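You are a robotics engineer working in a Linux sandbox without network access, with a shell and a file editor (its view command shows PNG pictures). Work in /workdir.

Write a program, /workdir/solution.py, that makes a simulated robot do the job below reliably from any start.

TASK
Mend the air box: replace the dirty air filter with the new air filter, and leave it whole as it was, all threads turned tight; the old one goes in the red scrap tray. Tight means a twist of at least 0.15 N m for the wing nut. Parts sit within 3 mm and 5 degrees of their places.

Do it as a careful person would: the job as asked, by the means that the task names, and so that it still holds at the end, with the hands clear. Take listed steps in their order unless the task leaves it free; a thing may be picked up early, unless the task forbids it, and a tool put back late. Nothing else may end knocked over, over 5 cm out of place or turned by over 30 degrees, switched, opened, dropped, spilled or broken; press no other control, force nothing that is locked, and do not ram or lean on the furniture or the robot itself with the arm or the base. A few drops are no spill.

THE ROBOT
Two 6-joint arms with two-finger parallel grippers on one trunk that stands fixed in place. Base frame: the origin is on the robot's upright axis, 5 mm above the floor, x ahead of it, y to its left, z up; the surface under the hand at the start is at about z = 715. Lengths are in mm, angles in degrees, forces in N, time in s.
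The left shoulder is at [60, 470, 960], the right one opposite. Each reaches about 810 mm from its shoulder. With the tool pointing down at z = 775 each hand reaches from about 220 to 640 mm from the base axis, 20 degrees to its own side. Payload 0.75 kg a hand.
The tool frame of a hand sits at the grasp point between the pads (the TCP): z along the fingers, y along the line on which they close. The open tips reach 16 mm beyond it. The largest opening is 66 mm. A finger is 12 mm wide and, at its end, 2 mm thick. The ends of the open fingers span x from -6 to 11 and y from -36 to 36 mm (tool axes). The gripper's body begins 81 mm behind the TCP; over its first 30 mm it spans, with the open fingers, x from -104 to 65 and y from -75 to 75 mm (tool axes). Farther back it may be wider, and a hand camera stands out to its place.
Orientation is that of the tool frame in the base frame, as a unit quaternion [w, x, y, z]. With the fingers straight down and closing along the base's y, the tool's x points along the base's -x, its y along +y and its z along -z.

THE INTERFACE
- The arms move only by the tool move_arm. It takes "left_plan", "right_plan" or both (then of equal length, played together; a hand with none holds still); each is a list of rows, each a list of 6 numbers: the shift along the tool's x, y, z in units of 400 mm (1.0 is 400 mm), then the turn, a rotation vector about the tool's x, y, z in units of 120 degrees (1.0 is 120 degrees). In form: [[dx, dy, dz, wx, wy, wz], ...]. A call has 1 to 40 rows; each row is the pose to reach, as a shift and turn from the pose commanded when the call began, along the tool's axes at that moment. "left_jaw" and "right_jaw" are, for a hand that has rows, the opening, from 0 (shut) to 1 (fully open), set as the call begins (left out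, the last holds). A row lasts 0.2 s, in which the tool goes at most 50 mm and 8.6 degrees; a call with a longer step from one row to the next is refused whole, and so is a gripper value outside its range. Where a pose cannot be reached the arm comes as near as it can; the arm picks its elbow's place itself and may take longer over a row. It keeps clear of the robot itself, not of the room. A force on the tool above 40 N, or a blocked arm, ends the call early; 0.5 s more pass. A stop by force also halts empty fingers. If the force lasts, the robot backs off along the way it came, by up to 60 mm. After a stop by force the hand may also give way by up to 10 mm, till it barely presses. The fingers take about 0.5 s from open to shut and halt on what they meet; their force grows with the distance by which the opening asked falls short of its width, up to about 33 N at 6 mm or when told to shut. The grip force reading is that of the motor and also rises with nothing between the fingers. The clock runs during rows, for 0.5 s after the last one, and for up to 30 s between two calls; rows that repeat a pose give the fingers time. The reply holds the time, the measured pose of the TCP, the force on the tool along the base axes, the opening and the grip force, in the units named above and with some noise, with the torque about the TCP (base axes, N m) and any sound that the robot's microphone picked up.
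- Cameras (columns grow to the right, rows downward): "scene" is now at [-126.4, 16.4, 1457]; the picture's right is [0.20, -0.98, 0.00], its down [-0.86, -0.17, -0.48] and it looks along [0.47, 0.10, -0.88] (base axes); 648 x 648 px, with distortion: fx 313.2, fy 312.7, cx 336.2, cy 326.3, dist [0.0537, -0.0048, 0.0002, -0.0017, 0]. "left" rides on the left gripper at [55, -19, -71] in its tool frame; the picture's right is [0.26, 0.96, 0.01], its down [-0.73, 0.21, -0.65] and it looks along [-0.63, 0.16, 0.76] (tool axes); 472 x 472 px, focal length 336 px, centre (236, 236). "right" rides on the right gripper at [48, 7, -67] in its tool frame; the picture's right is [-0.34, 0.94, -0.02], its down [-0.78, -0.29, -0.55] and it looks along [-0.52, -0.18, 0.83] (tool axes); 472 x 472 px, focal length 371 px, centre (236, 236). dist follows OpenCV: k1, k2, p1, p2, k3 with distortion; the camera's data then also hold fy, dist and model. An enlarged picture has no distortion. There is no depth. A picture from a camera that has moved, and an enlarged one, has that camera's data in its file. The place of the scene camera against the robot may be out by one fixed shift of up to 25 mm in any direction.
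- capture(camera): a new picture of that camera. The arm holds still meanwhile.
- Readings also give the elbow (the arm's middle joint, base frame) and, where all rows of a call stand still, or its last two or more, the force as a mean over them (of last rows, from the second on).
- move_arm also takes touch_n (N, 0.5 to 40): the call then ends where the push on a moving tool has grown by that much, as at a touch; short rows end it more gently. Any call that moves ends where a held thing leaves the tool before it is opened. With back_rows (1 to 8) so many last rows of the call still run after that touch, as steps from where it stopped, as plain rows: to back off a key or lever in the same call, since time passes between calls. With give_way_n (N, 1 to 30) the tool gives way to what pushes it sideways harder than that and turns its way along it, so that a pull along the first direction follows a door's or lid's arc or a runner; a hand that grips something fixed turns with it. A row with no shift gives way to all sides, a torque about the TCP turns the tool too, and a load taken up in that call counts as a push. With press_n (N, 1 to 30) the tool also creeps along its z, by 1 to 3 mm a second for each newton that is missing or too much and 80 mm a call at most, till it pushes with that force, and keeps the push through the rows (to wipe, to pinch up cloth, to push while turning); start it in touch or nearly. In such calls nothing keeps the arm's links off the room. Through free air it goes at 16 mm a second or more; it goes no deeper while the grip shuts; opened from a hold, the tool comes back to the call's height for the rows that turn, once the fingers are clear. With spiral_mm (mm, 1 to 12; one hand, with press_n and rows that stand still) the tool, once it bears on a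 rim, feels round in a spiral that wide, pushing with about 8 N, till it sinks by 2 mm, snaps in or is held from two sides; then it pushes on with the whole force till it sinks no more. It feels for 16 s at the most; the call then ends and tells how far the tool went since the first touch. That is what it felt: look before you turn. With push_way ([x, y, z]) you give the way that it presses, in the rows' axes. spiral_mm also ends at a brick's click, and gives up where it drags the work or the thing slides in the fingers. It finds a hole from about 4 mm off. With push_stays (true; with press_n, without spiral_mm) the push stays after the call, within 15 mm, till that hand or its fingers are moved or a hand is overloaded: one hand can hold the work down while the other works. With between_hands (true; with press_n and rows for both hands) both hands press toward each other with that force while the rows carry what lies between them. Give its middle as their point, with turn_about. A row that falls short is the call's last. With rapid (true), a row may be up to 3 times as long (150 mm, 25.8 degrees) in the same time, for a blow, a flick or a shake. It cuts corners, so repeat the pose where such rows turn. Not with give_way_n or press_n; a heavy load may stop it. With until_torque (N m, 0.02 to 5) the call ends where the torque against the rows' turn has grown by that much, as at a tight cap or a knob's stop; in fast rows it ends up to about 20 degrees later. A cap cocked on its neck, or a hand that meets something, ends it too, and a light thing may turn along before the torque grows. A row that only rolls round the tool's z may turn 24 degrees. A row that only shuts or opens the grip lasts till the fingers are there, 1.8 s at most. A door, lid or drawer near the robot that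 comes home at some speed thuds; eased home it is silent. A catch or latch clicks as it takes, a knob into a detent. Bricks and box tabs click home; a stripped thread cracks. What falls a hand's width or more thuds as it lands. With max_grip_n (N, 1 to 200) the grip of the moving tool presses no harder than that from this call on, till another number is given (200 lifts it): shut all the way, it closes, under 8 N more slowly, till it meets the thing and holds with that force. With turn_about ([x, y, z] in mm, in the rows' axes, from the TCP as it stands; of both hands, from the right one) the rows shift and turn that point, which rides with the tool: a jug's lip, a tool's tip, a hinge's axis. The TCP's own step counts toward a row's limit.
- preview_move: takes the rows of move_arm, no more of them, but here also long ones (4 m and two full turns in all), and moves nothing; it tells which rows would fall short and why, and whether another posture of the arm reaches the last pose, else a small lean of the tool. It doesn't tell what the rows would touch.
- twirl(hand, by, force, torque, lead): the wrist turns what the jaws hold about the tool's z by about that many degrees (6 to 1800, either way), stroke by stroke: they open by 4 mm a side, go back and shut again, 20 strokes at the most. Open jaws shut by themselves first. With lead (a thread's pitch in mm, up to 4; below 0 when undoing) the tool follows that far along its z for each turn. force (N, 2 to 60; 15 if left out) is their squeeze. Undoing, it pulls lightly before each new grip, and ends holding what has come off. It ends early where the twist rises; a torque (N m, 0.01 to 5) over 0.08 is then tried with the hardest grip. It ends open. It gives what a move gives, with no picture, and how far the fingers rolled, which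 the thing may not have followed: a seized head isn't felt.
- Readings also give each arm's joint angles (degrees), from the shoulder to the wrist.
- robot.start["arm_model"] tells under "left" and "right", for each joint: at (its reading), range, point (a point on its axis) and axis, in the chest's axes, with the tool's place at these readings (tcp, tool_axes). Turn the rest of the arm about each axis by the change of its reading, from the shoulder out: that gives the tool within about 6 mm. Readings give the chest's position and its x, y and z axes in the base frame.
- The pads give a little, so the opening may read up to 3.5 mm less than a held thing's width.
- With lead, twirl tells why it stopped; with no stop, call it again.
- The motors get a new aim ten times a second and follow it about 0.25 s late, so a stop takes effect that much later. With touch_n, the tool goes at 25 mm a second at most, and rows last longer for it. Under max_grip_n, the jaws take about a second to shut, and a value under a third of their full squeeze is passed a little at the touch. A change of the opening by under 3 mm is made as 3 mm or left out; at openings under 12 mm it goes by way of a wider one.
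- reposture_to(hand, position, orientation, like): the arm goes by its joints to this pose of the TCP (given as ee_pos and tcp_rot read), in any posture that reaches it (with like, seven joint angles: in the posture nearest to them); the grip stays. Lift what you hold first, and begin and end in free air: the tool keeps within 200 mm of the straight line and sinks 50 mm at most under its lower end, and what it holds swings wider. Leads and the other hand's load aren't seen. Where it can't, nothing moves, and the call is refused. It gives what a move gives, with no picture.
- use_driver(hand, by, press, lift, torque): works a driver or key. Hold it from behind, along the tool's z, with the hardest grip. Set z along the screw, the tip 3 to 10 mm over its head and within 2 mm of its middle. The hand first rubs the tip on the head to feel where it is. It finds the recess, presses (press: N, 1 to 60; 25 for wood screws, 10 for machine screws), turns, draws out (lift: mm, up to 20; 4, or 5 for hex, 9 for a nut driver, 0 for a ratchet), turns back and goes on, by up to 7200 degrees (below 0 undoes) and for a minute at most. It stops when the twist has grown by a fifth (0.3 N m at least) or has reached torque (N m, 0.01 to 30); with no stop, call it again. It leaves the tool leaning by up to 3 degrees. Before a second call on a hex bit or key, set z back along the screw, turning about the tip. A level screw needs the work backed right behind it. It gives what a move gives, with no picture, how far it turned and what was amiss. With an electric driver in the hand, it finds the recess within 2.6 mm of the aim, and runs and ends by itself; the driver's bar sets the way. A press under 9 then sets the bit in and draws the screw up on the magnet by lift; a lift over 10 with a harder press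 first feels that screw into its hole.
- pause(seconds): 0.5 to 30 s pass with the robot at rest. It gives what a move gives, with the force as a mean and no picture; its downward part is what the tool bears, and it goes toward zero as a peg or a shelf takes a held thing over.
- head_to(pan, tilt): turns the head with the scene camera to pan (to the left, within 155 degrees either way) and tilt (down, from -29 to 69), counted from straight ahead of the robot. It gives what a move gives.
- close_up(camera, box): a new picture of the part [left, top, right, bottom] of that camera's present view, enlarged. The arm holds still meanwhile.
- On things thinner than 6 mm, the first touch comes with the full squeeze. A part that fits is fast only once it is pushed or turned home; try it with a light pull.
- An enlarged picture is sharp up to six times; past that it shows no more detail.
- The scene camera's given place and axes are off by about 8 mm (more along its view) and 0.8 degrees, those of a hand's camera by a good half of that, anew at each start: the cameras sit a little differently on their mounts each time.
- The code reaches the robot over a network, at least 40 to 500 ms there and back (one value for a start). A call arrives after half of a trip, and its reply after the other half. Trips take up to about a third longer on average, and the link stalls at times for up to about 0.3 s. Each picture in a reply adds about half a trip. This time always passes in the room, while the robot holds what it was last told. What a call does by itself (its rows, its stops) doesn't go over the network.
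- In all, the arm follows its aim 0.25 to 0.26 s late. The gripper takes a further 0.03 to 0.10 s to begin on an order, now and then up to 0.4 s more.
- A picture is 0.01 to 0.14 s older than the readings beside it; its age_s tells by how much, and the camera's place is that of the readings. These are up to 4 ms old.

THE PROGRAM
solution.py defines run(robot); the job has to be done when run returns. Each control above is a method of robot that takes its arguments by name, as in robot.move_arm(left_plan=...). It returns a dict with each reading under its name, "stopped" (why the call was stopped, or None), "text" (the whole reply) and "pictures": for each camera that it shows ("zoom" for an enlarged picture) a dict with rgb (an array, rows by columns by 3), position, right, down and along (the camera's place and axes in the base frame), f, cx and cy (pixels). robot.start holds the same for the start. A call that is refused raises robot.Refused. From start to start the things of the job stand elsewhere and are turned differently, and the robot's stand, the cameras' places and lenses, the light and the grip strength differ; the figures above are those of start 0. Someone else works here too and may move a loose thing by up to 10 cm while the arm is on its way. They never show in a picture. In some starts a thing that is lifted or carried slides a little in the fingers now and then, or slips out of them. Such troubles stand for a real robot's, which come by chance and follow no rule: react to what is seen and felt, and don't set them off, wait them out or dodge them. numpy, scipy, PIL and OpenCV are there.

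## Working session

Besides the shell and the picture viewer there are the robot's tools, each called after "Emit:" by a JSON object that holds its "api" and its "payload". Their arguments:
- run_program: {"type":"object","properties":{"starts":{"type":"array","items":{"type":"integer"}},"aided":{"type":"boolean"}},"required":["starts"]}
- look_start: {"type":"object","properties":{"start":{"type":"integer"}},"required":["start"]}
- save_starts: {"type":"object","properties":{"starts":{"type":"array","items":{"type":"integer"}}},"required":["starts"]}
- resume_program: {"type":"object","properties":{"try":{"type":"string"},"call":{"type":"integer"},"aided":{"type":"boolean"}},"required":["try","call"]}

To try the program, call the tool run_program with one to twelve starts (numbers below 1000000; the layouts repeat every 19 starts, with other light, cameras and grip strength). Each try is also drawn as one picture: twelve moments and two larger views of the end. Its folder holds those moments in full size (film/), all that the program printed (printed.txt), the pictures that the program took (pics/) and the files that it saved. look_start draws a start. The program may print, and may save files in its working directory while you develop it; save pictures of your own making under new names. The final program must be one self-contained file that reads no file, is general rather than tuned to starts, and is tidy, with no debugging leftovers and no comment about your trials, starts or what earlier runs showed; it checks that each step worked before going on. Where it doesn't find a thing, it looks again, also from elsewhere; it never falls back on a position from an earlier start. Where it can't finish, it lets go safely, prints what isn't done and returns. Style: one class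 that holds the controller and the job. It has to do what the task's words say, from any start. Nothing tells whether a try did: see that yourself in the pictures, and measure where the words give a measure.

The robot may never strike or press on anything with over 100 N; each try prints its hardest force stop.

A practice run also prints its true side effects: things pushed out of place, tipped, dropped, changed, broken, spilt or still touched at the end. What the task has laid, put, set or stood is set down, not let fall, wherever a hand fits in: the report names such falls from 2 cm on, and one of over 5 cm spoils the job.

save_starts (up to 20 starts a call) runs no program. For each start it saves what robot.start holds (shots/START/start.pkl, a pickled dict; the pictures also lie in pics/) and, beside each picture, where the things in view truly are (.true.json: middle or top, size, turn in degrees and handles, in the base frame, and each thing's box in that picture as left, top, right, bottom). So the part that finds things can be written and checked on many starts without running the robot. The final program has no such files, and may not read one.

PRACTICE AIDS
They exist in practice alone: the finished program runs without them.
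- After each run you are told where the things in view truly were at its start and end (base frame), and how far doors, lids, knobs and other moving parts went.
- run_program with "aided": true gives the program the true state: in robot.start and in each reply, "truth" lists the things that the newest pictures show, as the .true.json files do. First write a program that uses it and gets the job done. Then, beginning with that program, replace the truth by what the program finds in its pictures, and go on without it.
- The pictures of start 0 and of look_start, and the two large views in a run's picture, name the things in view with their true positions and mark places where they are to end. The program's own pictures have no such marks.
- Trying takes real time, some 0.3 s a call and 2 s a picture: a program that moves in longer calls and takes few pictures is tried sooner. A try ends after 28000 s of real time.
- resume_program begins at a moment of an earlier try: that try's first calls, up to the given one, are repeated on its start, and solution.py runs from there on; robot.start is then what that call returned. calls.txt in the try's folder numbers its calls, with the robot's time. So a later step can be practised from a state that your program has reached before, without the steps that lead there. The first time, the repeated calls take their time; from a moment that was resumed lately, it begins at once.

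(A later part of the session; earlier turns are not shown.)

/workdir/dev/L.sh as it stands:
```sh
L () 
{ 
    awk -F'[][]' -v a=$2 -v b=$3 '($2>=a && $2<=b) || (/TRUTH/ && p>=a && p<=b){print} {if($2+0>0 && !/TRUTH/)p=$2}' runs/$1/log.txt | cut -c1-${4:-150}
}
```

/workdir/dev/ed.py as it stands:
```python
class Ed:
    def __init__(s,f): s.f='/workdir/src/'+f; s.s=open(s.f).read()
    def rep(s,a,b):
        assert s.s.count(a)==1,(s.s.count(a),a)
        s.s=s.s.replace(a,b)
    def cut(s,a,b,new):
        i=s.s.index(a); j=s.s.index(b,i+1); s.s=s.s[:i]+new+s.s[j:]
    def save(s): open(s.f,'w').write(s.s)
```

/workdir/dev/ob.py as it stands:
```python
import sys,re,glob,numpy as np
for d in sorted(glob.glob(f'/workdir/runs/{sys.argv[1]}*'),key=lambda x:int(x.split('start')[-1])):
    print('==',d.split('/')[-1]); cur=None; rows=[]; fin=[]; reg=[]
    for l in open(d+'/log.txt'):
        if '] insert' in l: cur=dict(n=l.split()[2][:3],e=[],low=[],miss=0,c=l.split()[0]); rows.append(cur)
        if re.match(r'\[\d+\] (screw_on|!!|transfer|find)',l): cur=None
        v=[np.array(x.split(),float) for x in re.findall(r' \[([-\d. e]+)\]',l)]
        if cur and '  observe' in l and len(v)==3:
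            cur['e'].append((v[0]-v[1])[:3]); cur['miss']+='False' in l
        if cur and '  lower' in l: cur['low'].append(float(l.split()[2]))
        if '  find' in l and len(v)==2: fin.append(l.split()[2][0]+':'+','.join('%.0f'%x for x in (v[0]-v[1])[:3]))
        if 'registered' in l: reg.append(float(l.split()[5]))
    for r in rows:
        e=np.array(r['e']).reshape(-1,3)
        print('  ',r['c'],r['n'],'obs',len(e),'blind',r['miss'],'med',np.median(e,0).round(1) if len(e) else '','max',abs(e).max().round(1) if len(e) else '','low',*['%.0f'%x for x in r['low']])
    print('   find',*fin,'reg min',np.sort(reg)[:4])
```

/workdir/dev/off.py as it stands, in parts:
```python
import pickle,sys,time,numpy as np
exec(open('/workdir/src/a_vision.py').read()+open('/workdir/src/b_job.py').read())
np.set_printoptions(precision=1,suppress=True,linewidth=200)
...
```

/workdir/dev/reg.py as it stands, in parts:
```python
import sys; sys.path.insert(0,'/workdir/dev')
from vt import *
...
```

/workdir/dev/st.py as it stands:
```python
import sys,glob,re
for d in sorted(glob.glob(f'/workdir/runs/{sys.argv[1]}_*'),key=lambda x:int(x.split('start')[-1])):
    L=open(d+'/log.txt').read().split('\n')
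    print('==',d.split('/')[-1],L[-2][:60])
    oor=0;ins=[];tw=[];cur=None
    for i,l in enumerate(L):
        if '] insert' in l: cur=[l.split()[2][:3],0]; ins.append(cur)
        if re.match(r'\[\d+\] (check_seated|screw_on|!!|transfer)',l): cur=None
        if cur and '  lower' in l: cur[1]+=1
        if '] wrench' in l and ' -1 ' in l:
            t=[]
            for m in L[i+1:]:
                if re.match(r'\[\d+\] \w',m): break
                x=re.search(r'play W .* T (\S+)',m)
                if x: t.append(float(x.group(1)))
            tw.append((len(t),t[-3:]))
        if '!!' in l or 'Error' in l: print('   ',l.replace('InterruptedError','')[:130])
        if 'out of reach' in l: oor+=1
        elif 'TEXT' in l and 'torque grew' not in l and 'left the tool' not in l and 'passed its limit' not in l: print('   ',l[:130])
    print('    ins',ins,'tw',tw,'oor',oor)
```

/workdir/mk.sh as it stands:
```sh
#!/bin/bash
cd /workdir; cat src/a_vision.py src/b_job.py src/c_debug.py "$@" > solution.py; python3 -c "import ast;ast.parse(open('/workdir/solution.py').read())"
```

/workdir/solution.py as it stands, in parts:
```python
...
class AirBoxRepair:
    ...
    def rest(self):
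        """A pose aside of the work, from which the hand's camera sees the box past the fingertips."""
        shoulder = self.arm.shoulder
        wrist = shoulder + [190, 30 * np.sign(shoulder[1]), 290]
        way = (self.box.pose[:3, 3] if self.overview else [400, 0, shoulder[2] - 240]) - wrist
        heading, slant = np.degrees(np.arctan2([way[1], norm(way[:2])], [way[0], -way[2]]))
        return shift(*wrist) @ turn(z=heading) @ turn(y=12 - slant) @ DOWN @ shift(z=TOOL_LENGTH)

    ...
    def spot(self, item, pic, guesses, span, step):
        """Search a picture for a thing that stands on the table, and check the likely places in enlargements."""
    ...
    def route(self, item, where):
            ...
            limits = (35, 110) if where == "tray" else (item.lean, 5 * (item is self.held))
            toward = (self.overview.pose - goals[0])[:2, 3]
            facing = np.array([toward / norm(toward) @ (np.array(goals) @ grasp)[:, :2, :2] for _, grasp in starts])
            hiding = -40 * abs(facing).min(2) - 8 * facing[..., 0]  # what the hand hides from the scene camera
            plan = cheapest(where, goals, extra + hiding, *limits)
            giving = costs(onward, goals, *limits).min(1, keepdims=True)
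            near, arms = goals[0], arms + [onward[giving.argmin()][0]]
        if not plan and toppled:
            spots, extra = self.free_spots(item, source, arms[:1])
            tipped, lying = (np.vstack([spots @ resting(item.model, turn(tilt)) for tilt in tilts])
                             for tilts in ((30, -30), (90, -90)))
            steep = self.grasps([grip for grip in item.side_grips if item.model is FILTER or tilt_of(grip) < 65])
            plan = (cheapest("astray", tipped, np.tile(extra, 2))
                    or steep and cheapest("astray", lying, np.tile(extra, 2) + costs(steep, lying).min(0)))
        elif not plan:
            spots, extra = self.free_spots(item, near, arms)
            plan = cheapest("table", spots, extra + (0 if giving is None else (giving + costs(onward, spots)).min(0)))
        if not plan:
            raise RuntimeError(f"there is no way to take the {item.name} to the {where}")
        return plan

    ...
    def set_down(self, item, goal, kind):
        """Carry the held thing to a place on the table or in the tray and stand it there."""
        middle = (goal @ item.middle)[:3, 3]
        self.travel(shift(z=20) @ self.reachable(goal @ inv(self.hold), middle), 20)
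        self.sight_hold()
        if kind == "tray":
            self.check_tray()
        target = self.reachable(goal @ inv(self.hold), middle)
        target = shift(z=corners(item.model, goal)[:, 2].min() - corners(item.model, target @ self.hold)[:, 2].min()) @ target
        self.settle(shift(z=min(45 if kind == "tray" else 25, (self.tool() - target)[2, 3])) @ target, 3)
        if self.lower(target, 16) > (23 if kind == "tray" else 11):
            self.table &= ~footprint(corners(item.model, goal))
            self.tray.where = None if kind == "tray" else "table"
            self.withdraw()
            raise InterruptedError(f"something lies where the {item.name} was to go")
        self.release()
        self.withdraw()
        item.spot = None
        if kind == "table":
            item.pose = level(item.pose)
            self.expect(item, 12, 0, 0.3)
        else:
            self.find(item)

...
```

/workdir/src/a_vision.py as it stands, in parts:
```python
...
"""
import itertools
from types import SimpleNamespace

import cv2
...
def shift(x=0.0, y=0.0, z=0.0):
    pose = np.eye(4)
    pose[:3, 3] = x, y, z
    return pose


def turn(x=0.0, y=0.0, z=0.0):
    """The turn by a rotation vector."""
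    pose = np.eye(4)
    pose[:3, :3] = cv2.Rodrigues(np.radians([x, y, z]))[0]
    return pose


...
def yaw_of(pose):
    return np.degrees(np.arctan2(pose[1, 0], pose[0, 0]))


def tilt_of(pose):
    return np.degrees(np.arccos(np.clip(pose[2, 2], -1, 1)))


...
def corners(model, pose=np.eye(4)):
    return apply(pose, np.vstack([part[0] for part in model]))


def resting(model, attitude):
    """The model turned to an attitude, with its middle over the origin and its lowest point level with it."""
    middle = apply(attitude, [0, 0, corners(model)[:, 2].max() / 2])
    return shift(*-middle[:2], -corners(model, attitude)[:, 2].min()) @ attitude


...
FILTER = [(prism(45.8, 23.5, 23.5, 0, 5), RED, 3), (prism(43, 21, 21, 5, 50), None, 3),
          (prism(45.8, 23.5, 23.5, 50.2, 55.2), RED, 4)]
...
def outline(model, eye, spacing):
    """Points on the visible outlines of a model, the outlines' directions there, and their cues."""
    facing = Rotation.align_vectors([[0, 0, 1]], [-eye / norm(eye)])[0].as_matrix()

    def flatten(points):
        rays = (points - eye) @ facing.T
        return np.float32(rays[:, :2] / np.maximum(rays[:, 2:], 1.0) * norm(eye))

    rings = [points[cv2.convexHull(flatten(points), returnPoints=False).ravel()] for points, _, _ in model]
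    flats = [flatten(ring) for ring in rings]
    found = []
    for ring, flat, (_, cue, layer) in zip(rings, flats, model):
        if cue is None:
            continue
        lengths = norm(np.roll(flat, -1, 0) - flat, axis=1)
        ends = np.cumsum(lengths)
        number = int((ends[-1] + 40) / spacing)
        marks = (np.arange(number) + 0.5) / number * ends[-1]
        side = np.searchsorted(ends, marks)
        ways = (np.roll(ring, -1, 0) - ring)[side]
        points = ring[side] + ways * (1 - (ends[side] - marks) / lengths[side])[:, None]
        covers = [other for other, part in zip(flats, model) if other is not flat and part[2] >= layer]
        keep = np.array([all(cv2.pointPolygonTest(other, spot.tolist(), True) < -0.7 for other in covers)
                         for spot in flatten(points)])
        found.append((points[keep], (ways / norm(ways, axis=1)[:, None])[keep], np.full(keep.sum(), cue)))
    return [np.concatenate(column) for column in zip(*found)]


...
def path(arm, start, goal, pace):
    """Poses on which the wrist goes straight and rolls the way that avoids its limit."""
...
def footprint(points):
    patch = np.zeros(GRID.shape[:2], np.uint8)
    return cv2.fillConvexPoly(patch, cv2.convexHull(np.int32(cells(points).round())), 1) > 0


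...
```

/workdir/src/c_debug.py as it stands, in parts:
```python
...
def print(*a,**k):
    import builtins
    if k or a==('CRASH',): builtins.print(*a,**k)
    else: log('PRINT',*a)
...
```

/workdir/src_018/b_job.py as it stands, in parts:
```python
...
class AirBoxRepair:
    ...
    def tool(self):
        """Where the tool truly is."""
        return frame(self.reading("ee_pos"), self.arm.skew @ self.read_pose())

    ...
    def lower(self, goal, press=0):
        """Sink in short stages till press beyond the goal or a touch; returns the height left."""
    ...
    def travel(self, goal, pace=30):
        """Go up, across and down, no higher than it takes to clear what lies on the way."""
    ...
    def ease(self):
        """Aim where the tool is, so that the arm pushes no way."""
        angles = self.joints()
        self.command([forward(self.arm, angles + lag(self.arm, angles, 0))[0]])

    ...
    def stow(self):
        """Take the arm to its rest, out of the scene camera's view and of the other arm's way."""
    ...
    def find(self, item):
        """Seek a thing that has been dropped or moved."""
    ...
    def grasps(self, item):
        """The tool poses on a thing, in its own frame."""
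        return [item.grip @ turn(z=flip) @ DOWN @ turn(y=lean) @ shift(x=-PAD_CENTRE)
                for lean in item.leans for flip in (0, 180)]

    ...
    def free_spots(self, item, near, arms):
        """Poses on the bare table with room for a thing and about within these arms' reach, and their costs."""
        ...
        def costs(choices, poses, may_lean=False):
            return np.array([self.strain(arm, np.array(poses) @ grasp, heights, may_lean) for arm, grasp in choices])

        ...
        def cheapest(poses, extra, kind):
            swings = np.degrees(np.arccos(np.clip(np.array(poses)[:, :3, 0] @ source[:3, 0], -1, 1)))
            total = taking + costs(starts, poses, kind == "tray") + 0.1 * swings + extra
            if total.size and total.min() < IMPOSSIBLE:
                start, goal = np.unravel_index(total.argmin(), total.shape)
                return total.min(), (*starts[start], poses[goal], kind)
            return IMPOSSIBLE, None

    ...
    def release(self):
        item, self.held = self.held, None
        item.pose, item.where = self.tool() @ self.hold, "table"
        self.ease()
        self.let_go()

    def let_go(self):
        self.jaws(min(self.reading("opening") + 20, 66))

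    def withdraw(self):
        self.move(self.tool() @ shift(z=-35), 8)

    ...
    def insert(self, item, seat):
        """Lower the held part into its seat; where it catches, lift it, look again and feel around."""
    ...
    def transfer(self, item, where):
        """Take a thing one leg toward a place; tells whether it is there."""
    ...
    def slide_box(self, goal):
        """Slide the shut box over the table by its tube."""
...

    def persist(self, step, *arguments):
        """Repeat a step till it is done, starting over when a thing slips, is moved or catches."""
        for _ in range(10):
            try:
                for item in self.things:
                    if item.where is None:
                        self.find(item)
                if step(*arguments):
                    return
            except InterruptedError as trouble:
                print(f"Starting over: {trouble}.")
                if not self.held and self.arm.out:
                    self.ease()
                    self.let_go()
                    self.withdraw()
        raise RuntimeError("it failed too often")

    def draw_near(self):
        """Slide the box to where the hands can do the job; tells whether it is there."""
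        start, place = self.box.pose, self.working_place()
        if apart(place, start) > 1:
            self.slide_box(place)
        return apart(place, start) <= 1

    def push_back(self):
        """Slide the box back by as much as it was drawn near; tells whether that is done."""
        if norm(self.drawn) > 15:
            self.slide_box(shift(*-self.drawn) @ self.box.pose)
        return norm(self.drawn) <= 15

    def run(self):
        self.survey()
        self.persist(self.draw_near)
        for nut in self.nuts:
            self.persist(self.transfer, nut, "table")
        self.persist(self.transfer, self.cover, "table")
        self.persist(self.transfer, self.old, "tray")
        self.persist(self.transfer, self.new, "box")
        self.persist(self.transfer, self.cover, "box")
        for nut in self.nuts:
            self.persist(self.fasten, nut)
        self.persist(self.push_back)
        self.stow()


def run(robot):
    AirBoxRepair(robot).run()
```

```bash
cd /workdir && cat > /tmp/e.py <<'EOF'
import sys; sys.path.insert(0,'/workdir/dev')
from ed import Ed
e=Ed('b_job.py')
e.cut("            spots, extra = self.free_spots(item, source, arms[:1])","        elif not plan:",'''            spots, extra = (np.concatenate(each) for each in zip(*(self.free_spots(item, source, [arm]) for arm in self.arms)))
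            tipped, lying = (np.vstack([spots @ resting(item.model, turn(tilt)) for tilt in tilts])
                             for tilts in ((30, -30), (90, -90)))
            plan = cheapest("astray", tipped, np.tile(extra, 2))
            if not plan and item.side_grips and len(spots):
                steep = self.grasps([grip for grip in item.side_grips if item.model is FILTER or tilt_of(grip) < 65])
                righting = costs(steep, tipped).min(1, keepdims=True) + costs(steep, lying, 50)
                plan = cheapest("astray", lying, np.tile(extra, 2) + righting.min(0))
''')
e.rep("""        found = []
        for yaw in range(0, 180, 15):""","""        found = [] if item.spot is None else [(150, *item.spot[:2, 3], yaw_of(item.spot))]
        for yaw in range(0, 180, 15):""")
e.rep("""        middle = (goal @ item.middle)[:3, 3]
        self.travel(shift(z=20)""","""        middle = (goal @ item.middle)[:3, 3]
        self.travel(shift(z=20)""")
e.rep("""            self.table &= ~footprint(corners(item.model, goal))
""","""            self.table, item.spot = self.table & ~footprint(corners(item.model, goal)), None
""")
e.cut("    def run(self):","\n\ndef run(robot)",'''    def give_up(self):
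        """Put down what is held and take the arm to its rest."""
        troubles = (InterruptedError, RuntimeError, self.robot.Refused)
        with suppress(*troubles):
            if self.held:
                self.transfer(self.held, "table")
        with suppress(*troubles):
            if self.held:
                self.lower(shift(z=(self.box.pose - self.tool() @ self.hold)[2, 3]) @ self.tool())
                self.release()
                self.withdraw()
        with suppress(*troubles):
            self.back_off()
            self.stow()

    def run(self):
        steps = [("find the things", self.survey),
                 ("bring the box within reach", self.draw_near),
                 *((f"take off the {part.name}", self.transfer, part, "table") for part in (*self.nuts, self.cover)),
                 ("put the dirty filter in the scrap tray", self.transfer, self.old, "tray"),
                 *((f"fit the {part.name}", self.transfer, part, "box") for part in (self.new, self.cover)),
                 *((f"tighten the {nut.name}", self.fasten, nut) for nut in self.nuts),
                 ("leave the box where it stood", self.push_back)]
        for index, (_, *step) in enumerate(steps):
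            try:
                self.persist(*step)
            except (RuntimeError, self.robot.Refused) as trouble:
                self.give_up()
                print(f"Stopped, as {trouble}. Not done: {'; '.join(step[0] for step in steps[index:])}.")
                return
        print("The new filter is in, the box is shut and tight, and the dirty filter is in the scrap tray.")
''')
e.cut("    def persist(self","    def draw_near",'''    def back_off(self):
        """Take empty fingers away from whatever they were at."""
        if self.arm.out and not self.held:
            self.ease()
            self.let_go()
            self.withdraw()

    def persist(self, step, *arguments):
        """Repeat a step till it is done, starting over when a thing slips, is moved or catches."""
        troubled = False
        for _ in range(10):
            try:
                if troubled:
                    self.back_off()
                for item in self.things:
                    if item.where is None:
                        self.find(item)
                if step(*arguments):
                    return
                troubled = False
            except InterruptedError as trouble:
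                print(f"Starting over, as {trouble}.")
                troubled = True
        raise RuntimeError("it failed too often")

''')
e.rep("""        if norm(self.drawn) > 15:
            self.slide_box(shift(*-self.drawn) @ self.box.pose)
        return norm(self.drawn) <= 15
""","""        if norm(self.drawn) > 15:
            self.slide_box(shift(*-self.drawn) @ self.box.pose)
            return False
        self.stow()
        return True
""")
e.save()
e=Ed('a_vision.py')
e.rep("import itertools\n","import itertools\nfrom contextlib import suppress\n")
e.save()
EOF
python3 /tmp/e.py; python3 dev/off.py | tail -14; ./mk.sh; rm -rf src_027; cp -r src src_027
```

```text
first wing nut box left lean 12 -> 20 [428.7  99.2 731.3 -90.  122. ] [405.8  82.7 727.9 150.   90. ] astray 2.9s
   first wing nut box left lean 30 -> 30 [405.8  82.7 727.9 150.   90. ] [446.3 127.9 724.3 120.   30. ] astray 1.5s
second wing nut box right lean 12 -> 20 [ 300.7 -191.1  731.3    0.   122. ] [ 320.  -321.6  727.9    0.    90. ] astray 3.8s
   second wing nut box right lean 30 -> 30 [ 320.  -321.6  727.9    0.    90. ] [ 300.  -285.8  724.3    0.    30. ] astray 1.8s
second wing nut box right lean 12 -> 20 [ 293.6 -198.3  731.3   90.   122. ] [ 320.  -321.6  727.9    0.    90. ] astray 3.5s
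   second wing nut box right lean 30 -> 30 [ 320.  -321.6  727.9    0.    90. ] [ 300.  -285.8  724.3    0.    30. ] astray 1.9s
second wing nut box right lean 12 -> 20 [ 300.7 -205.5  731.3  180.   122. ] [ 332.2 -358.2  727.9 -165.    90. ] astray 2.9s
   second wing nut box right lean 20 -> 40 [ 332.2 -358.2  727.9 -165.    90. ] [ 323.  -313.   724.3 -135.    30. ] astray 1.3s
second wing nut box right lean 12 -> 20 [ 307.9 -198.3  731.3  -90.   122. ] [ 332.2 -321.8  727.9  -15.    90. ] astray 2.8s
   second wing nut box right lean 30 -> 30 [ 332.2 -321.8  727.9  -15.    90. ] [ 300.  -285.8  724.3    0.    30. ] astray 1.3s
there is no way to take the new filter to the box [ 410.  -192.4  744.6    0.    90. ]
there is no way to take the new filter to the box [ 382.4 -220.   744.6   90.    90. ]
there is no way to take the new filter to the box [ 410.  -247.6  744.6  180.    90. ]
there is no way to take the new filter to the box [ 437.6 -220.   744.6  -90.    90. ]
```

Emit:
{"api": "run_program", "payload": {"starts": [10,11,12,13,14,15,16,17,18,0], "aided": true}}

```text
start 10: the program ran to its end; ended at 2425 s after 1563 calls; force stops 0; side effects: none; picture: runs/027_start10/film.png
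truly, at the start (base frame, mm): black air box middle [442.0, 124.0, 760.0], turned -52.0 degrees; new air filter middle [489.0, -132.0, 742.0], turned 36.0 degrees; grey air box cover middle [442.0, 124.0, 787.0], turned -52.0 degrees; wing nut middle [403.0, 175.0, 802.0], turned -52.0 degrees; wing nut middle [482.0, 73.0, 802.0], turned -52.0 degrees; scrap top [304.0, 337.0, 718.0], turned -86.0 degrees; red scrap tray middle [304.0, 337.0, 731.0], turned -86.0 degrees; air box leaflet middle [532.0, 495.0, 847.0], turned -85.0 degrees; T-handle scraper middle [765.0, 321.0, 908.0], turned -176.0 degrees; valve spring middle [620.0, -76.0, 733.0], turned -27.0 degrees; cream-handled pick middle [771.0, 295.0, 907.0], turned 1.0 degrees; cylinder head middle [767.0, 456.0, 954.0], turned -83.0 degrees
truly, at the end (base frame, mm): black air box middle [451.0, 130.0, 760.0], turned -57.0 degrees; grey air box cover middle [451.0, 130.0, 787.0], turned -57.0 degrees; wing nut middle [416.0, 183.0, 802.0], turned 130.0 degrees; wing nut middle [486.0, 76.0, 802.0], turned 7.0 degrees; dirty air filter middle [312.0, 327.0, 746.0], turned -86.0 degrees; scrap top [304.0, 337.0, 718.0], turned -86.0 degrees; red scrap tray middle [304.0, 337.0, 731.0], turned -86.0 degrees; air box leaflet middle [532.0, 495.0, 847.0], turned -85.0 degrees; yellow cloth middle [382.0, -458.0, 731.0], its own corners [[317.0, -405.0, 715.0], [366.0, -490.0, 715.0], [482.0, -528.0, 715.0], [489.0, -415.0, 724.0]], 24% lying open

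start 11: the program ran to its end; ended at 1617 s after 1102 calls; force stops 0; side effects: none; picture: runs/027_start11/film.png
truly, at the start (base frame, mm): black air box middle [432.0, -178.0, 768.0], turned -102.0 degrees; new air filter middle [372.0, -407.0, 750.0], turned 97.0 degrees; grey air box cover middle [432.0, -178.0, 795.0], turned -102.0 degrees; wing nut middle [418.0, -241.0, 811.0], turned -102.0 degrees; scrap top [442.0, 89.0, 726.0], turned -100.0 degrees; red scrap tray middle [442.0, 89.0, 740.0], turned -100.0 degrees; valve spring middle [541.0, -393.0, 741.0], turned -151.0 degrees; yellow cloth middle [259.0, -678.0, 739.0], its own corners [[211.0, -609.0, 723.0], [235.0, -704.0, 723.0], [336.0, -772.0, 723.0], [374.0, -666.0, 732.0]], 24% lying open; small rag middle [761.0, -327.0, 900.0], its own corners [[705.0, -288.0, 892.0], [715.0, -364.0, 879.0], [816.0, -367.0, 912.0], [809.0, -286.0, 903.0]], 79% lying open; air box leaflet middle [661.0, 209.0, 855.0], turned -100.0 degrees
truly, at the end (base frame, mm): black air box middle [425.0, -181.0, 768.0], turned -101.0 degrees; new air filter middle [425.0, -182.0, 764.0], turned 80.0 degrees; grey air box cover middle [425.0, -181.0, 795.0], turned -101.0 degrees; wing nut middle [438.0, -118.0, 811.0], turned 7.0 degrees; wing nut middle [412.0, -244.0, 811.0], turned -20.0 degrees; dirty air filter middle [422.0, 82.0, 754.0], turned -100.0 degrees; scrap top [442.0, 89.0, 726.0], turned -100.0 degrees; valve spring middle [541.0, -393.0, 741.0], turned -151.0 degrees; yellow cloth middle [259.0, -678.0, 739.0], its own corners [[211.0, -609.0, 723.0], [235.0, -704.0, 723.0], [336.0, -772.0, 723.0], [374.0, -666.0, 732.0]], 24% lying open

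start 12: the program ran to its end; ended at 1814 s after 1167 calls; force stops 0; side effects: none; picture: runs/027_start12/film.png
truly, at the start (base frame, mm): black air box middle [472.0, -32.0, 758.0], turned -36.0 degrees; new air filter middle [598.0, -306.0, 741.0], turned -180.0 degrees; grey air box cover middle [472.0, -32.0, 786.0], turned -36.0 degrees; wing nut middle [420.0, 5.0, 801.0], turned -36.0 degrees; wing nut middle [524.0, -70.0, 801.0], turned -36.0 degrees; scrap top [364.0, 243.0, 717.0], turned -66.0 degrees; red scrap tray middle [364.0, 243.0, 730.0], turned -66.0 degrees; air box leaflet middle [590.0, 386.0, 846.0], turned -82.0 degrees; T-handle scraper middle [835.0, 199.0, 907.0], turned -177.0 degrees; valve spring middle [684.0, -133.0, 732.0], turned -37.0 degrees
truly, at the end (base frame, mm): black air box middle [469.0, -38.0, 758.0], turned -53.0 degrees; new air filter middle [469.0, -36.0, 755.0], turned 127.0 degrees; grey air box cover middle [469.0, -38.0, 786.0], turned -53.0 degrees; wing nut middle [430.0, 13.0, 801.0], turned 12.0 degrees; wing nut middle [508.0, -88.0, 801.0], turned 164.0 degrees; dirty air filter middle [364.0, 239.0, 745.0], turned -66.0 degrees; scrap top [364.0, 243.0, 717.0], turned -66.0 degrees; red scrap tray middle [364.0, 243.0, 730.0], turned -66.0 degrees; yellow cloth middle [437.0, -574.0, 730.0], its own corners [[373.0, -519.0, 713.0], [421.0, -605.0, 713.0], [536.0, -645.0, 713.0], [545.0, -532.0, 722.0]], 24% lying open; air box leaflet middle [590.0, 386.0, 846.0], turned -82.0 degrees

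start 13: the program ran to its end; ended at 810 s after 506 calls; force stops 1, the hardest at 40 N; side effects: none; picture: runs/027_start13/film.png
truly, at the start (base frame, mm): black air box middle [454.0, 52.0, 773.0], turned -42.0 degrees; new air filter middle [596.0, -162.0, 756.0], turned 98.0 degrees; grey air box cover middle [454.0, 52.0, 801.0], turned -42.0 degrees; wing nut middle [406.0, 95.0, 816.0], turned -42.0 degrees; wing nut middle [501.0, 10.0, 816.0], turned -42.0 degrees; scrap top [332.0, 341.0, 732.0], turned -73.0 degrees; red scrap tray middle [332.0, 341.0, 745.0], turned -73.0 degrees; air box leaflet middle [537.0, 495.0, 861.0], turned -76.0 degrees
truly, at the end (base frame, mm): black air box middle [404.0, 104.0, 773.0], turned -40.0 degrees; new air filter middle [458.0, -274.0, 756.0], turned -90.0 degrees; grey air box cover middle [551.0, 160.0, 761.0], turned -30.0 degrees; wing nut middle [324.0, 511.0, 736.0], turned -158.0 degrees; wing nut middle [292.0, 212.0, 736.0], turned 2.0 degrees; dirty air filter middle [335.0, 337.0, 760.0], turned -73.0 degrees; scrap top [332.0, 341.0, 732.0], turned -73.0 degrees; red scrap tray middle [332.0, 341.0, 745.0], turned -73.0 degrees; air box leaflet middle [537.0, 495.0, 861.0], turned -76.0 degrees; yellow cloth middle [494.0, -465.0, 745.0], its own corners [[424.0, -418.0, 729.0], [482.0, -497.0, 729.0], [601.0, -523.0, 729.0], [596.0, -411.0, 738.0]], 24% lying open

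start 14: the program ran to its end; ended at 884 s after 570 calls; force stops 0; side effects: none; picture: runs/027_start14/film.png
truly, at the start (base frame, mm): black air box middle [383.0, -7.0, 775.0], turned -93.0 degrees; new air filter middle [486.0, -223.0, 757.0], turned 29.0 degrees; grey air box cover middle [383.0, -7.0, 802.0], turned -93.0 degrees; wing nut middle [387.0, 57.0, 818.0], turned -93.0 degrees; wing nut middle [380.0, -70.0, 818.0], turned -93.0 degrees; scrap top [389.0, 236.0, 733.0], turned -64.0 degrees; red scrap tray middle [389.0, 236.0, 747.0], turned -64.0 degrees; air box leaflet middle [598.0, 398.0, 862.0], turned -85.0 degrees; valve spring middle [660.0, -128.0, 748.0], turned -46.0 degrees
truly, at the end (base frame, mm): black air box middle [387.0, 21.0, 775.0], turned -91.0 degrees; new air filter middle [388.0, 22.0, 771.0], turned 89.0 degrees; grey air box cover middle [529.0, -250.0, 772.0], turned 44.0 degrees; wing nut middle [290.0, 97.0, 738.0], turned 91.0 degrees; wing nut middle [499.0, -93.0, 738.0], turned 105.0 degrees; dirty air filter middle [397.0, 231.0, 761.0], turned -65.0 degrees; scrap top [389.0, 236.0, 733.0], turned -64.0 degrees; yellow cloth middle [415.0, -540.0, 746.0], its own corners [[351.0, -485.0, 730.0], [398.0, -571.0, 730.0], [513.0, -612.0, 730.0], [523.0, -500.0, 739.0]], 24% lying open; red scrap tray middle [389.0, 236.0, 747.0], turned -64.0 degrees; air box leaflet middle [598.0, 398.0, 862.0], turned -85.0 degrees

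start 15: the program ran to its end; ended at 1838 s after 1024 calls; force stops 0; side effects: none; picture: runs/027_start15/film.png
truly, at the start (base frame, mm): black air box middle [461.0, -17.0, 766.0], turned -118.0 degrees; new air filter middle [487.0, -219.0, 749.0], turned 39.0 degrees; grey air box cover middle [461.0, -17.0, 794.0], turned -118.0 degrees; wing nut middle [491.0, 39.0, 809.0], turned -118.0 degrees; wing nut middle [431.0, -74.0, 809.0], turned -118.0 degrees; scrap top [332.0, 237.0, 725.0], turned -126.0 degrees; red scrap tray middle [332.0, 237.0, 738.0], turned -126.0 degrees; air box leaflet middle [533.0, 416.0, 854.0], turned -81.0 degrees; valve spring middle [676.0, -139.0, 740.0], turned -119.0 degrees
truly, at the end (base frame, mm): black air box middle [455.0, -5.0, 766.0], turned -114.0 degrees; grey air box cover middle [456.0, -4.0, 794.0], turned -114.0 degrees; wing nut middle [481.0, 54.0, 809.0], turned 117.0 degrees; wing nut middle [429.0, -63.0, 809.0], turned 171.0 degrees; dirty air filter middle [333.0, 234.0, 753.0], turned -127.0 degrees; scrap top [332.0, 237.0, 725.0], turned -126.0 degrees; air box leaflet middle [533.0, 416.0, 854.0], turned -81.0 degrees; red scrap tray middle [332.0, 237.0, 738.0], turned -126.0 degrees; yellow cloth middle [429.0, -570.0, 738.0], its own corners [[362.0, -519.0, 722.0], [415.0, -601.0, 722.0], [532.0, -634.0, 722.0], [534.0, -521.0, 731.0]], 24% lying open

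start 16: the program ran to its end; ended at 1175 s after 794 calls; force stops 0; side effects: none; picture: runs/027_start16/film.png
truly, at the start (base frame, mm): black air box middle [429.0, 88.0, 764.0], turned -79.0 degrees; new air filter middle [618.0, -152.0, 746.0], turned -78.0 degrees; grey air box cover middle [429.0, 88.0, 791.0], turned -79.0 degrees; wing nut middle [417.0, 151.0, 807.0], turned -79.0 degrees; wing nut middle [440.0, 25.0, 807.0], turned -79.0 degrees; scrap top [421.0, 428.0, 722.0], turned -107.0 degrees; red scrap tray middle [421.0, 428.0, 736.0], turned -107.0 degrees; air box leaflet middle [633.0, 490.0, 852.0], turned -88.0 degrees; T-handle scraper middle [856.0, 294.0, 913.0], turned 179.0 degrees; cream-handled pick middle [860.0, 268.0, 912.0], turned -4.0 degrees; cylinder head middle [870.0, 429.0, 958.0], turned -88.0 degrees
truly, at the end (base frame, mm): black air box middle [418.0, 101.0, 764.0], turned -77.0 degrees; grey air box cover middle [418.0, 101.0, 791.0], turned -78.0 degrees; wing nut middle [343.0, 270.0, 727.0], turned 105.0 degrees; wing nut middle [431.0, 271.0, 727.0], turned -180.0 degrees; dirty air filter middle [426.0, 432.0, 750.0], turned -106.0 degrees; scrap top [421.0, 428.0, 722.0], turned -107.0 degrees; red scrap tray middle [421.0, 428.0, 736.0], turned -107.0 degrees; yellow cloth middle [404.0, -448.0, 736.0], its own corners [[344.0, -389.0, 719.0], [386.0, -478.0, 719.0], [498.0, -526.0, 719.0], [515.0, -414.0, 728.0]], 24% lying open; air box leaflet middle [633.0, 490.0, 852.0], turned -88.0 degrees

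start 17: the program ran to its end; ended at 986 s after 649 calls; force stops 0; side effects: none; picture: runs/027_start17/film.png
truly, at the start (base frame, mm): black air box middle [415.0, 191.0, 760.0], turned -93.0 degrees; new air filter middle [462.0, -64.0, 743.0], turned -128.0 degrees; grey air box cover middle [415.0, 191.0, 788.0], turned -93.0 degrees; wing nut middle [419.0, 255.0, 803.0], turned -93.0 degrees; wing nut middle [412.0, 127.0, 803.0], turned -93.0 degrees; scrap top [316.0, 448.0, 719.0], turned -77.0 degrees; yellow cloth middle [465.0, -365.0, 732.0], its own corners [[396.0, -318.0, 715.0], [453.0, -398.0, 715.0], [572.0, -425.0, 715.0], [568.0, -312.0, 724.0]], 24% lying open; red scrap tray middle [316.0, 448.0, 732.0], turned -77.0 degrees; air box leaflet middle [530.0, 609.0, 848.0], turned -78.0 degrees; T-handle scraper middle [770.0, 467.0, 909.0], turned -179.0 degrees; blue tray middle [693.0, -353.0, 729.0], turned -78.0 degrees; cream-handled pick middle [775.0, 441.0, 908.0], turned -2.0 degrees
truly, at the end (base frame, mm): black air box middle [414.0, 192.0, 760.0], turned -93.0 degrees; new air filter middle [464.0, -66.0, 743.0], turned -128.0 degrees; grey air box cover middle [572.0, 211.0, 748.0], turned -89.0 degrees; wing nut middle [312.0, 290.0, 723.0], turned 105.0 degrees; wing nut middle [362.0, 21.0, 723.0], turned 91.0 degrees; dirty air filter middle [320.0, 443.0, 747.0], turned -78.0 degrees; scrap top [316.0, 448.0, 719.0], turned -77.0 degrees; red scrap tray middle [316.0, 448.0, 732.0], turned -77.0 degrees; air box leaflet middle [530.0, 609.0, 848.0], turned -78.0 degrees; yellow cloth middle [465.0, -365.0, 732.0], its own corners [[396.0, -318.0, 715.0], [453.0, -398.0, 715.0], [572.0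, -425.0, 715.0], [568.0, -312.0, 724.0]], 24% lying open

start 18: the program ran to its end; ended at 1874 s after 1640 calls; force stops 0; side effects: none; picture: runs/027_start18/film.png
truly, at the start (base frame, mm): black air box middle [526.0, 115.0, 762.0], turned -42.0 degrees; new air filter middle [401.0, -171.0, 744.0], turned 116.0 degrees; grey air box cover middle [526.0, 115.0, 789.0], turned -42.0 degrees; wing nut middle [478.0, 158.0, 805.0], turned -42.0 degrees; scrap top [367.0, 386.0, 720.0], turned -99.0 degrees; valve spring middle [544.0, -77.0, 735.0], turned -33.0 degrees; red scrap tray middle [367.0, 386.0, 734.0], turned -99.0 degrees; yellow cloth middle [331.0, -425.0, 734.0], its own corners [[272.0, -365.0, 717.0], [312.0, -455.0, 717.0], [424.0, -505.0, 717.0], [442.0, -393.0, 726.0]], 24% lying open; small rag middle [765.0, 7.0, 894.0], its own corners [[703.0, 36.0, 887.0], [726.0, -37.0, 873.0], [826.0, -22.0, 906.0], [806.0, 56.0, 898.0]], 79% lying open; air box leaflet middle [579.0, 515.0, 850.0], turned -87.0 degrees; T-handle scraper middle [824.0, 294.0, 911.0], turned -180.0 degrees
truly, at the end (base frame, mm): black air box middle [454.0, 163.0, 762.0], turned -46.0 degrees; new air filter middle [456.0, 163.0, 758.0], turned 134.0 degrees; grey air box cover middle [382.0, 29.0, 749.0], turned -45.0 degrees; wing nut middle [310.0, 251.0, 725.0], turned -179.0 degrees; wing nut middle [301.0, 169.0, 725.0], turned 105.0 degrees; dirty air filter middle [368.0, 385.0, 748.0], turned 81.0 degrees; scrap top [367.0, 386.0, 720.0], turned -99.0 degrees; red scrap tray middle [367.0, 386.0, 734.0], turned -99.0 degrees; yellow cloth middle [331.0, -425.0, 734.0], its own corners [[272.0, -365.0, 717.0],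 [312.0, -455.0, 717.0], [424.0, -505.0, 717.0], [442.0, -393.0, 726.0]], 24% lying open; air box leaflet middle [579.0, 515.0, 850.0], turned -87.0 degrees

start 0: the program ran to its end; ended at 1345 s after 976 calls; force stops 3, the hardest at 40 N; side effects: none; picture: runs/027_start0/film.png
truly, at the start (base frame, mm): black air box middle [345.0, -10.0, 760.0], turned -141.0 degrees; new air filter middle [418.0, -227.0, 743.0], turned -90.0 degrees; grey air box cover middle [345.0, -10.0, 788.0], turned -141.0 degrees; wing nut middle [395.0, 31.0, 803.0], turned -141.0 degrees; wing nut middle [295.0, -50.0, 803.0], turned -141.0 degrees; scrap top [348.0, 317.0, 719.0], turned -90.0 degrees; red scrap tray middle [348.0, 317.0, 732.0], turned -90.0 degrees; valve spring middle [544.0, -195.0, 734.0], turned -125.0 degrees; small rag middle [750.0, -111.0, 893.0], its own corners [[689.0, -80.0, 885.0], [710.0, -154.0, 872.0], [810.0, -141.0, 904.0], [792.0, -62.0, 896.0]], 79% lying open; T-handle scraper middle [823.0, 211.0, 909.0], turned -171.0 degrees
truly, at the end (base frame, mm): black air box middle [356.0, -31.0, 760.0], turned -133.0 degrees; grey air box cover middle [357.0, -32.0, 788.0], turned -133.0 degrees; wing nut middle [388.0, -4.0, 801.0], turned -93.0 degrees; wing nut middle [311.0, -186.0, 723.0], turned 93.0 degrees; dirty air filter middle [355.0, 313.0, 747.0], turned -90.0 degrees; scrap top [348.0, 317.0, 719.0], turned -90.0 degrees; yellow cloth middle [309.0, -535.0, 732.0], its own corners [[251.0, -475.0, 716.0], [290.0, -565.0, 716.0], [400.0, -616.0, 716.0], [420.0, -505.0, 725.0]], 24% lying open; red scrap tray middle [348.0, 317.0, 732.0], turned -90.0 degrees; air box leaflet middle [562.0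, 450.0, 848.0], turned -88.0 degrees
```

```bash
cd /workdir; python3 dev/st.py 027 | cut -c1-170
```

```text
== 027_start0 [976] END real 1515 cpu 159
    [670] !! screw_on ('the first wing nut is not where it was') 
    [729] !! transfer ('the fingers met something at the first wing nut') 
    [756] !! transfer ('the fingers met something at the first wing nut') 
    [788] !! transfer ('the fingers met something at the first wing nut') 
    [820] !! transfer ('the fingers met something at the first wing nut') 
    [860] !! transfer ('the fingers met something at the first wing nut') 
    [886] !! transfer ('the arm was stopped: stopped in row 6 (left hand): the force on the tool passed its limit at 40 N (the reading
    [913] !! transfer ('the arm was stopped: stopped in row 6 (left hand): the force on the tool passed its limit at 40 N (the reading
    [947] !! transfer ('the fingers met something at the first wing nut') 
    [968] !! transfer ('the arm was stopped: stopped in row 7 (left hand): the force on the tool passed its limit at 40 N (the reading
    ins [['new', 1], ['cov', 1], ['fir', 2]] tw [] oor 0
== 027_start10 [1563] END real 2703 cpu 187
    [542] !! transfer ('the air box is not where it was') 
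    [969] !! transfer ('the cover sits askew in the fingers') 
    [982] !! transfer ('the cover sits askew in the fingers') 
    ins [['new', 2], ['new', 1], ['cov', 3], ['cov', 15], ['cov', 0], ['cov', 8], ['fir', 1], ['sec', 1]] tw [(10, [0.4, 0.48, 0.52]), (11, [0.45, 0.48, 0.5])] oor 0
== 027_start11 [1102] END real 1980 cpu 166
    ins [['new', 2], ['cov', 1], ['fir', 1], ['sec', 1]] tw [(26, [0.15, 0.13, 0.18]), (10, [0.37, 0.47, 0.55]), (26, [0.12, 0.16, 0.21]), (10, [0.38, 0.49, 0.54])] oor 0
== 027_start12 [1167] END real 1970 cpu 118
    [44] !! slide_box ('the fingers met something at the air box') 
    [353] !! transfer ('something lies where the second wing nut was to go') 
    ins [['new', 2], ['cov', 4], ['fir', 1], ['sec', 2]] tw [(13, [0.43, 0.49, 0.49]), (12, [0.47, 0.45, 0.47])] oor 0
== 027_start13 [506] END real 827 cpu 58
    [180] !! transfer ('the arm was stopped: stopped in row 5 (left hand): the force on the tool passed its limit at 40 N (the reading
    [458] !! transfer ('something lies where the new filter was to go') 
    [506] !! transfer RuntimeError('there is no way to take the new filter to the box') 
    ins [] tw [] oor 0
== 027_start14 [570] END real 872 cpu 59
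    [548] !! transfer ('the air box is not where it was') 
    [560] !! transfer RuntimeError('there is no way to take the cover to the box') 
    [562] !! transfer ('the cover slipped out of the fingers') 
    ins [['new', 1], ['cov', 0]] tw [] oor 0
== 027_start15 [1024] END real 2007 cpu 149
    [40] !! slide_box ('the fingers met something at the air box') 
    ins [['new', 2], ['cov', 1], ['fir', 1], ['sec', 1]] tw [(10, [0.43, 0.48, 0.5]), (14, [0.5, 0.43, 0.47])] oor 0
== 027_start16 [794] END real 1286 cpu 163
    [432] !! transfer ('the dirty filter slipped out of the fingers') 
    [571] !! transfer ('the fingers met something at the new filter') 
    [794] !! find RuntimeError('cannot find the cover') 
    [794] !! transfer RuntimeError('cannot find the cover') 
    ins [['new', 1], ['cov', 1]] tw [] oor 0
== 027_start17 [649] END real 967 cpu 88
    [416] !! transfer ('the fingers met something at the new filter') 
    [443] !! transfer ('the fingers met something at the new filter') 
    [468] !! transfer ('the fingers met something at the new filter') 
    [493] !! transfer ('the fingers met something at the new filter') 
    [521] !! transfer ('the fingers met something at the new filter') 
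    [543] !! transfer ('the fingers met something at the new filter') 
    [569] !! transfer ('the fingers met something at the new filter') 
    [593] !! transfer ('the fingers met something at the new filter') 
    [616] !! transfer ('the fingers met something at the new filter') 
    [641] !! transfer ('the fingers met something at the new filter') 
    ins [] tw [] oor 0
== 027_start18 [1640] END real 2423 cpu 213
    [466] !! transfer ('the new filter sits askew in the fingers') 
    [761] !! transfer ('the cover sits askew in the fingers') 
    [940] !! transfer ('the cover sits askew in the fingers') 
    [1133] !! transfer ('the cover sits askew in the fingers') 
    [1446] !! transfer ('the air box is not where it was') 
    [1604] !! transfer ('the cover sits askew in the fingers') 
    ins [['new', 0], ['new', 3], ['cov', 8], ['cov', 7], ['cov', 9], ['cov', 14], ['cov', 4]] tw [] oor 2
```

```bash
cd /workdir && . dev/L.sh; python3 dev/ob.py 027 | cut -c1-140; L 027_start17 395 416 130; L 027_start12 30 44 130 | grep -v TRUTH
```

```text
== 027_start0
   [440] new obs 7 blind 0 med [-0.3 -2.3 -0.4] max 3.5 low 2
   [539] cov obs 5 blind 0 med [-0.1 -2.  -1.4] max 2.5 low -1
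   [611] fir obs 9 blind 1 med [ 1.5 -0.8 -1.2] max 10.3 low 5 5
   find t:2,0,1 b:-1,-1,-0 b:0,-1,-1 a:6,-6,13 reg min [0.61 0.61 0.67 0.67]
== 027_start10
   [468] new obs 8 blind 0 med [1.  2.8 6.2] max 7.2 low 3 6
   [555] new obs 6 blind 0 med [-0.6  1.5  1.1] max 2.1 low 2
   [654] cov obs 10 blind 0 med [-1.   3.   1.2] max 3.3 low 16 16 2
   [748] cov obs 46 blind 1 med [-0.9  3.5  2.7] max 15.5 low 17 17 17 17 17 17 17 17 17 17 18 17 17 17 13
   [980] cov obs 0 blind 0 med  max  low
   [1037] cov obs 21 blind 0 med [0.3 2.9 1.1] max 3.6 low 15 16 16 16 16 16 16 1
   [1193] fir obs 4 blind 0 med [0.  0.9 1.4] max 2.3 low 1
   [1373] sec obs 3 blind 0 med [ 1.  -1.2  1.4] max 2.0 low 1
   find t:1,-0,1 b:-1,-1,0 a:-3,-1,-2 b:-2,-0,-2 b:0,-0,1 b:0,-0,1 reg min [0.11 0.13 0.19 0.52]
== 027_start11
   [460] new obs 8 blind 0 med [0.1 0.9 0.6] max 1.8 low 8 1
   [556] cov obs 4 blind 0 med [-0.4  1.   0.3] max 1.2 low -0
   [675] fir obs 3 blind 0 med [0.3 0.7 0.2] max 0.9 low 1
   [900] sec obs 3 blind 0 med [0.4 1.4 0.8] max 1.9 low 0
   find t:2,2,0 b:0,-0,2 b:0,1,2 b:-0,-0,0 b:0,-0,0 reg min [0.53 0.54 0.58 0.58]
== 027_start12
   [525] new obs 7 blind 0 med [-1.2  0.3  0. ] max 2.0 low 6 -0
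   [614] cov obs 16 blind 0 med [-3.   0.2 -0.9] max 3.7 low 14 15 14 0
   [748] fir obs 3 blind 0 med [ 0.5 -0.9  0.3] max 1.0 low 1
   [951] sec obs 5 blind 0 med [-1.5 -0.7 -1. ] max 2.3 low 2 3
   find t:1,-3,-0 b:-1,-0,-0 b:-2,1,-0 b:-0,1,1 b:0,-1,0 reg min [0.58 0.61 0.61 0.62]
== 027_start13
   find t:1,-0,-1 a:-4,1,0 reg min [0.25 0.68 0.68 0.69]
== 027_start14
   [453] new obs 4 blind 0 med [0.1 0.3 0.3] max 0.7 low 0
   [541] cov obs 0 blind 0 med  max  low
   find t:2,0,1 b:0,1,2 reg min [0.   0.59 0.65 0.67]
== 027_start15
   [463] new obs 7 blind 0 med [-0.5  0.2  0. ] max 2.4 low 0 1
   [556] cov obs 3 blind 0 med [-0.6  1.  -0.2] max 1.0 low 1
   [642] fir obs 3 blind 0 med [-1.6 -0.8  0.3] max 2.1 low 1
   [830] sec obs 4 blind 2 med [ 0.4 -0.9 -1. ] max 1.7 low -0
   find t:2,-1,-1 b:-0,-0,0 b:-2,-0,-0 b:-0,1,0 b:-2,0,0 reg min [0.65 0.66 0.68 0.69]
== 027_start16
   [607] new obs 5 blind 0 med [-0.3 -0.3 -0.1] max 1.6 low 1
   [693] cov obs 5 blind 0 med [0.  1.1 0.5] max 1.5 low 1
   find b:0,-1,1 t:1,0,0 b:0,-0,1 reg min [0.59 0.59 0.6  0.61]
== 027_start17
   find t:2,2,-2 reg min [0.67 0.69 0.71 0.71]
== 027_start18
   [466] new obs 0 blind 0 med  max  low
   [524] new obs 11 blind 0 med [1.  1.8 1.8] max 2.7 low 6 8 2
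   [649] cov obs 22 blind 0 med [-0.5  5.2  1.5] max 5.7 low 17 17 17 17 17 17 17 17
   [815] cov obs 23 blind 0 med [-0.3  4.9  1.5] max 5.8 low 17 17 17 17 17 17 16
   [992] cov obs 29 blind 0 med [-0.3  5.1  1.4] max 5.7 low 17 17 17 17 17 17 17 17 17
   [1182] cov obs 46 blind 7 med [-0.1  4.9  1.6] max 11.1 low 17 17 17 17 17 17 18 10 17 17 17 13 13 11
   [1515] cov obs 18 blind 0 med [-0.5  4.8  1.6] max 5.2 low 17 17 17 17
   find t:2,-2,1 b:-0,1,1 reg min [0.12 0.12 0.13 0.13]
[395]   #75 registered_ r q 0.73 [411.1 190.4 717.2 86.5 0.3] chg [0.1 0 0 0.3 -0.1 0] 
[398]   #76 seek_dirtyfil slr q 0.67 [317.5 443.9 720.5 100.7 5] chg [-5.1 -1.3 0.4 -2.9 5.6 -2.7] 
[398]   find tray [247.5 108.6 -10.7 14.2 5] true [245.7 107 -9 15 0]
[398] persist new filter box left t 585.6
[398] transfer new filter box left t 585.6
[399]   #77 registered_ s q 0.73 [412.7 190.8 714.6 86.1 0.8] chg [1.8 0.4 -2.6 -0.8 0.1 -0.4] 
[400]   #78 registered_ s q 0.80 [411.1 190.4 717 86.5 0] chg [0.2 0.2 -0.2 0 0 0.4] 
[401]   #79 registered_ l q 0.67 [410.3 191.4 718.4 86.6 0.1] chg [-0.6 1 1.2 0.1 0 0.1] 
[402]   #80 registered_ l q 0.80 [411 190.4 717.3 86.6 0] chg [0 0.1 0.1 0 0 0] 
[403]   #81 registered_ r q 0.75 [410.8 190.2 717.3 86.5 0.3] chg [-0.2 -0.2 0.1 -0.2 0.2 -0.1] 
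[404]   #82 registered_ r q 0.71 [410.8 189.2 717.8 86.6 0.1] chg [-0.1 -1.2 0.6 0.1 0.1 0] 
[404]   route new filter left lean 7 [411 190.4 731.2 86.5 0] box
[405] close_in new filter 66 left t 603.6
[407]   #83 sight_newfilte l q 0.92 [458.5 -64.2 718.1 51.3 0.9] chg [-1 4.9 1.6 0.8 -0.3 -0.3] 
[409]   settle poor [-1.1 3 -0.6 -0.6 0 -0.1]
[410]   #84 sight_newfilte l q 0.96 [458.7 -65.2 721.5 50.5 1.8] chg [0.9 0.8 3.3 -0.1 1.8 -0.8] 
[416]   lower 16.7 xy [1 -2.4] [-22.3, 26.7, 5.7]
[416] !! transfer InterruptedError('the fingers met something at the new filter') 
      TRUTH [('black air box', [414.0, 192.0, 760.0], -93.0, 0), ('new air filter', [462.0, -64.0, 743.0], -128.0, 0), ('grey air 
[416] PRINT Starting over, as the fingers met something at the new filter.
[31]   #7 spot_airbox s q 0.88 [459.7 -35.7 704.6 144.4 0] chg [0 0.1 0 0 0 0] 
[31] persist right t 50.4
[31]   working_place [469.4 -26.4 713.9 144.4 0] [449.4 -66.4 713.9 144.4 0] [array([320.,  70.,  90.]), None, array([ 400., -270.
[31] slide_box right t 50.4
[34]   #8 sight_airbox r q 0.89 [469.7 -26.6 713.8 144.4 0.1] chg [0.4 -0.2 -0.1 0.1 -0.1 0] 
[34] close_in air box right t 59.2
[36]   #9 sight_airbox r q 0.94 [469.8 -26.8 714.1 144.4 0.2] chg [0.2 0.2 0.3 0.1 -0.1 0] 
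[39]   #10 sight_airbox r q 0.92 [469.7 -27.8 714 144.3 0.1] chg [0.3 -0.6 -0.1 0 -0.1 -0.1] 
[44]   lower 6.1 xy [1.3 1.2] [-16.3, -16.6, -1.1]
[44] !! slide_box InterruptedError('the fingers met something at the air box') 
[44] PRINT Starting over, as the fingers met something at the air box.
```

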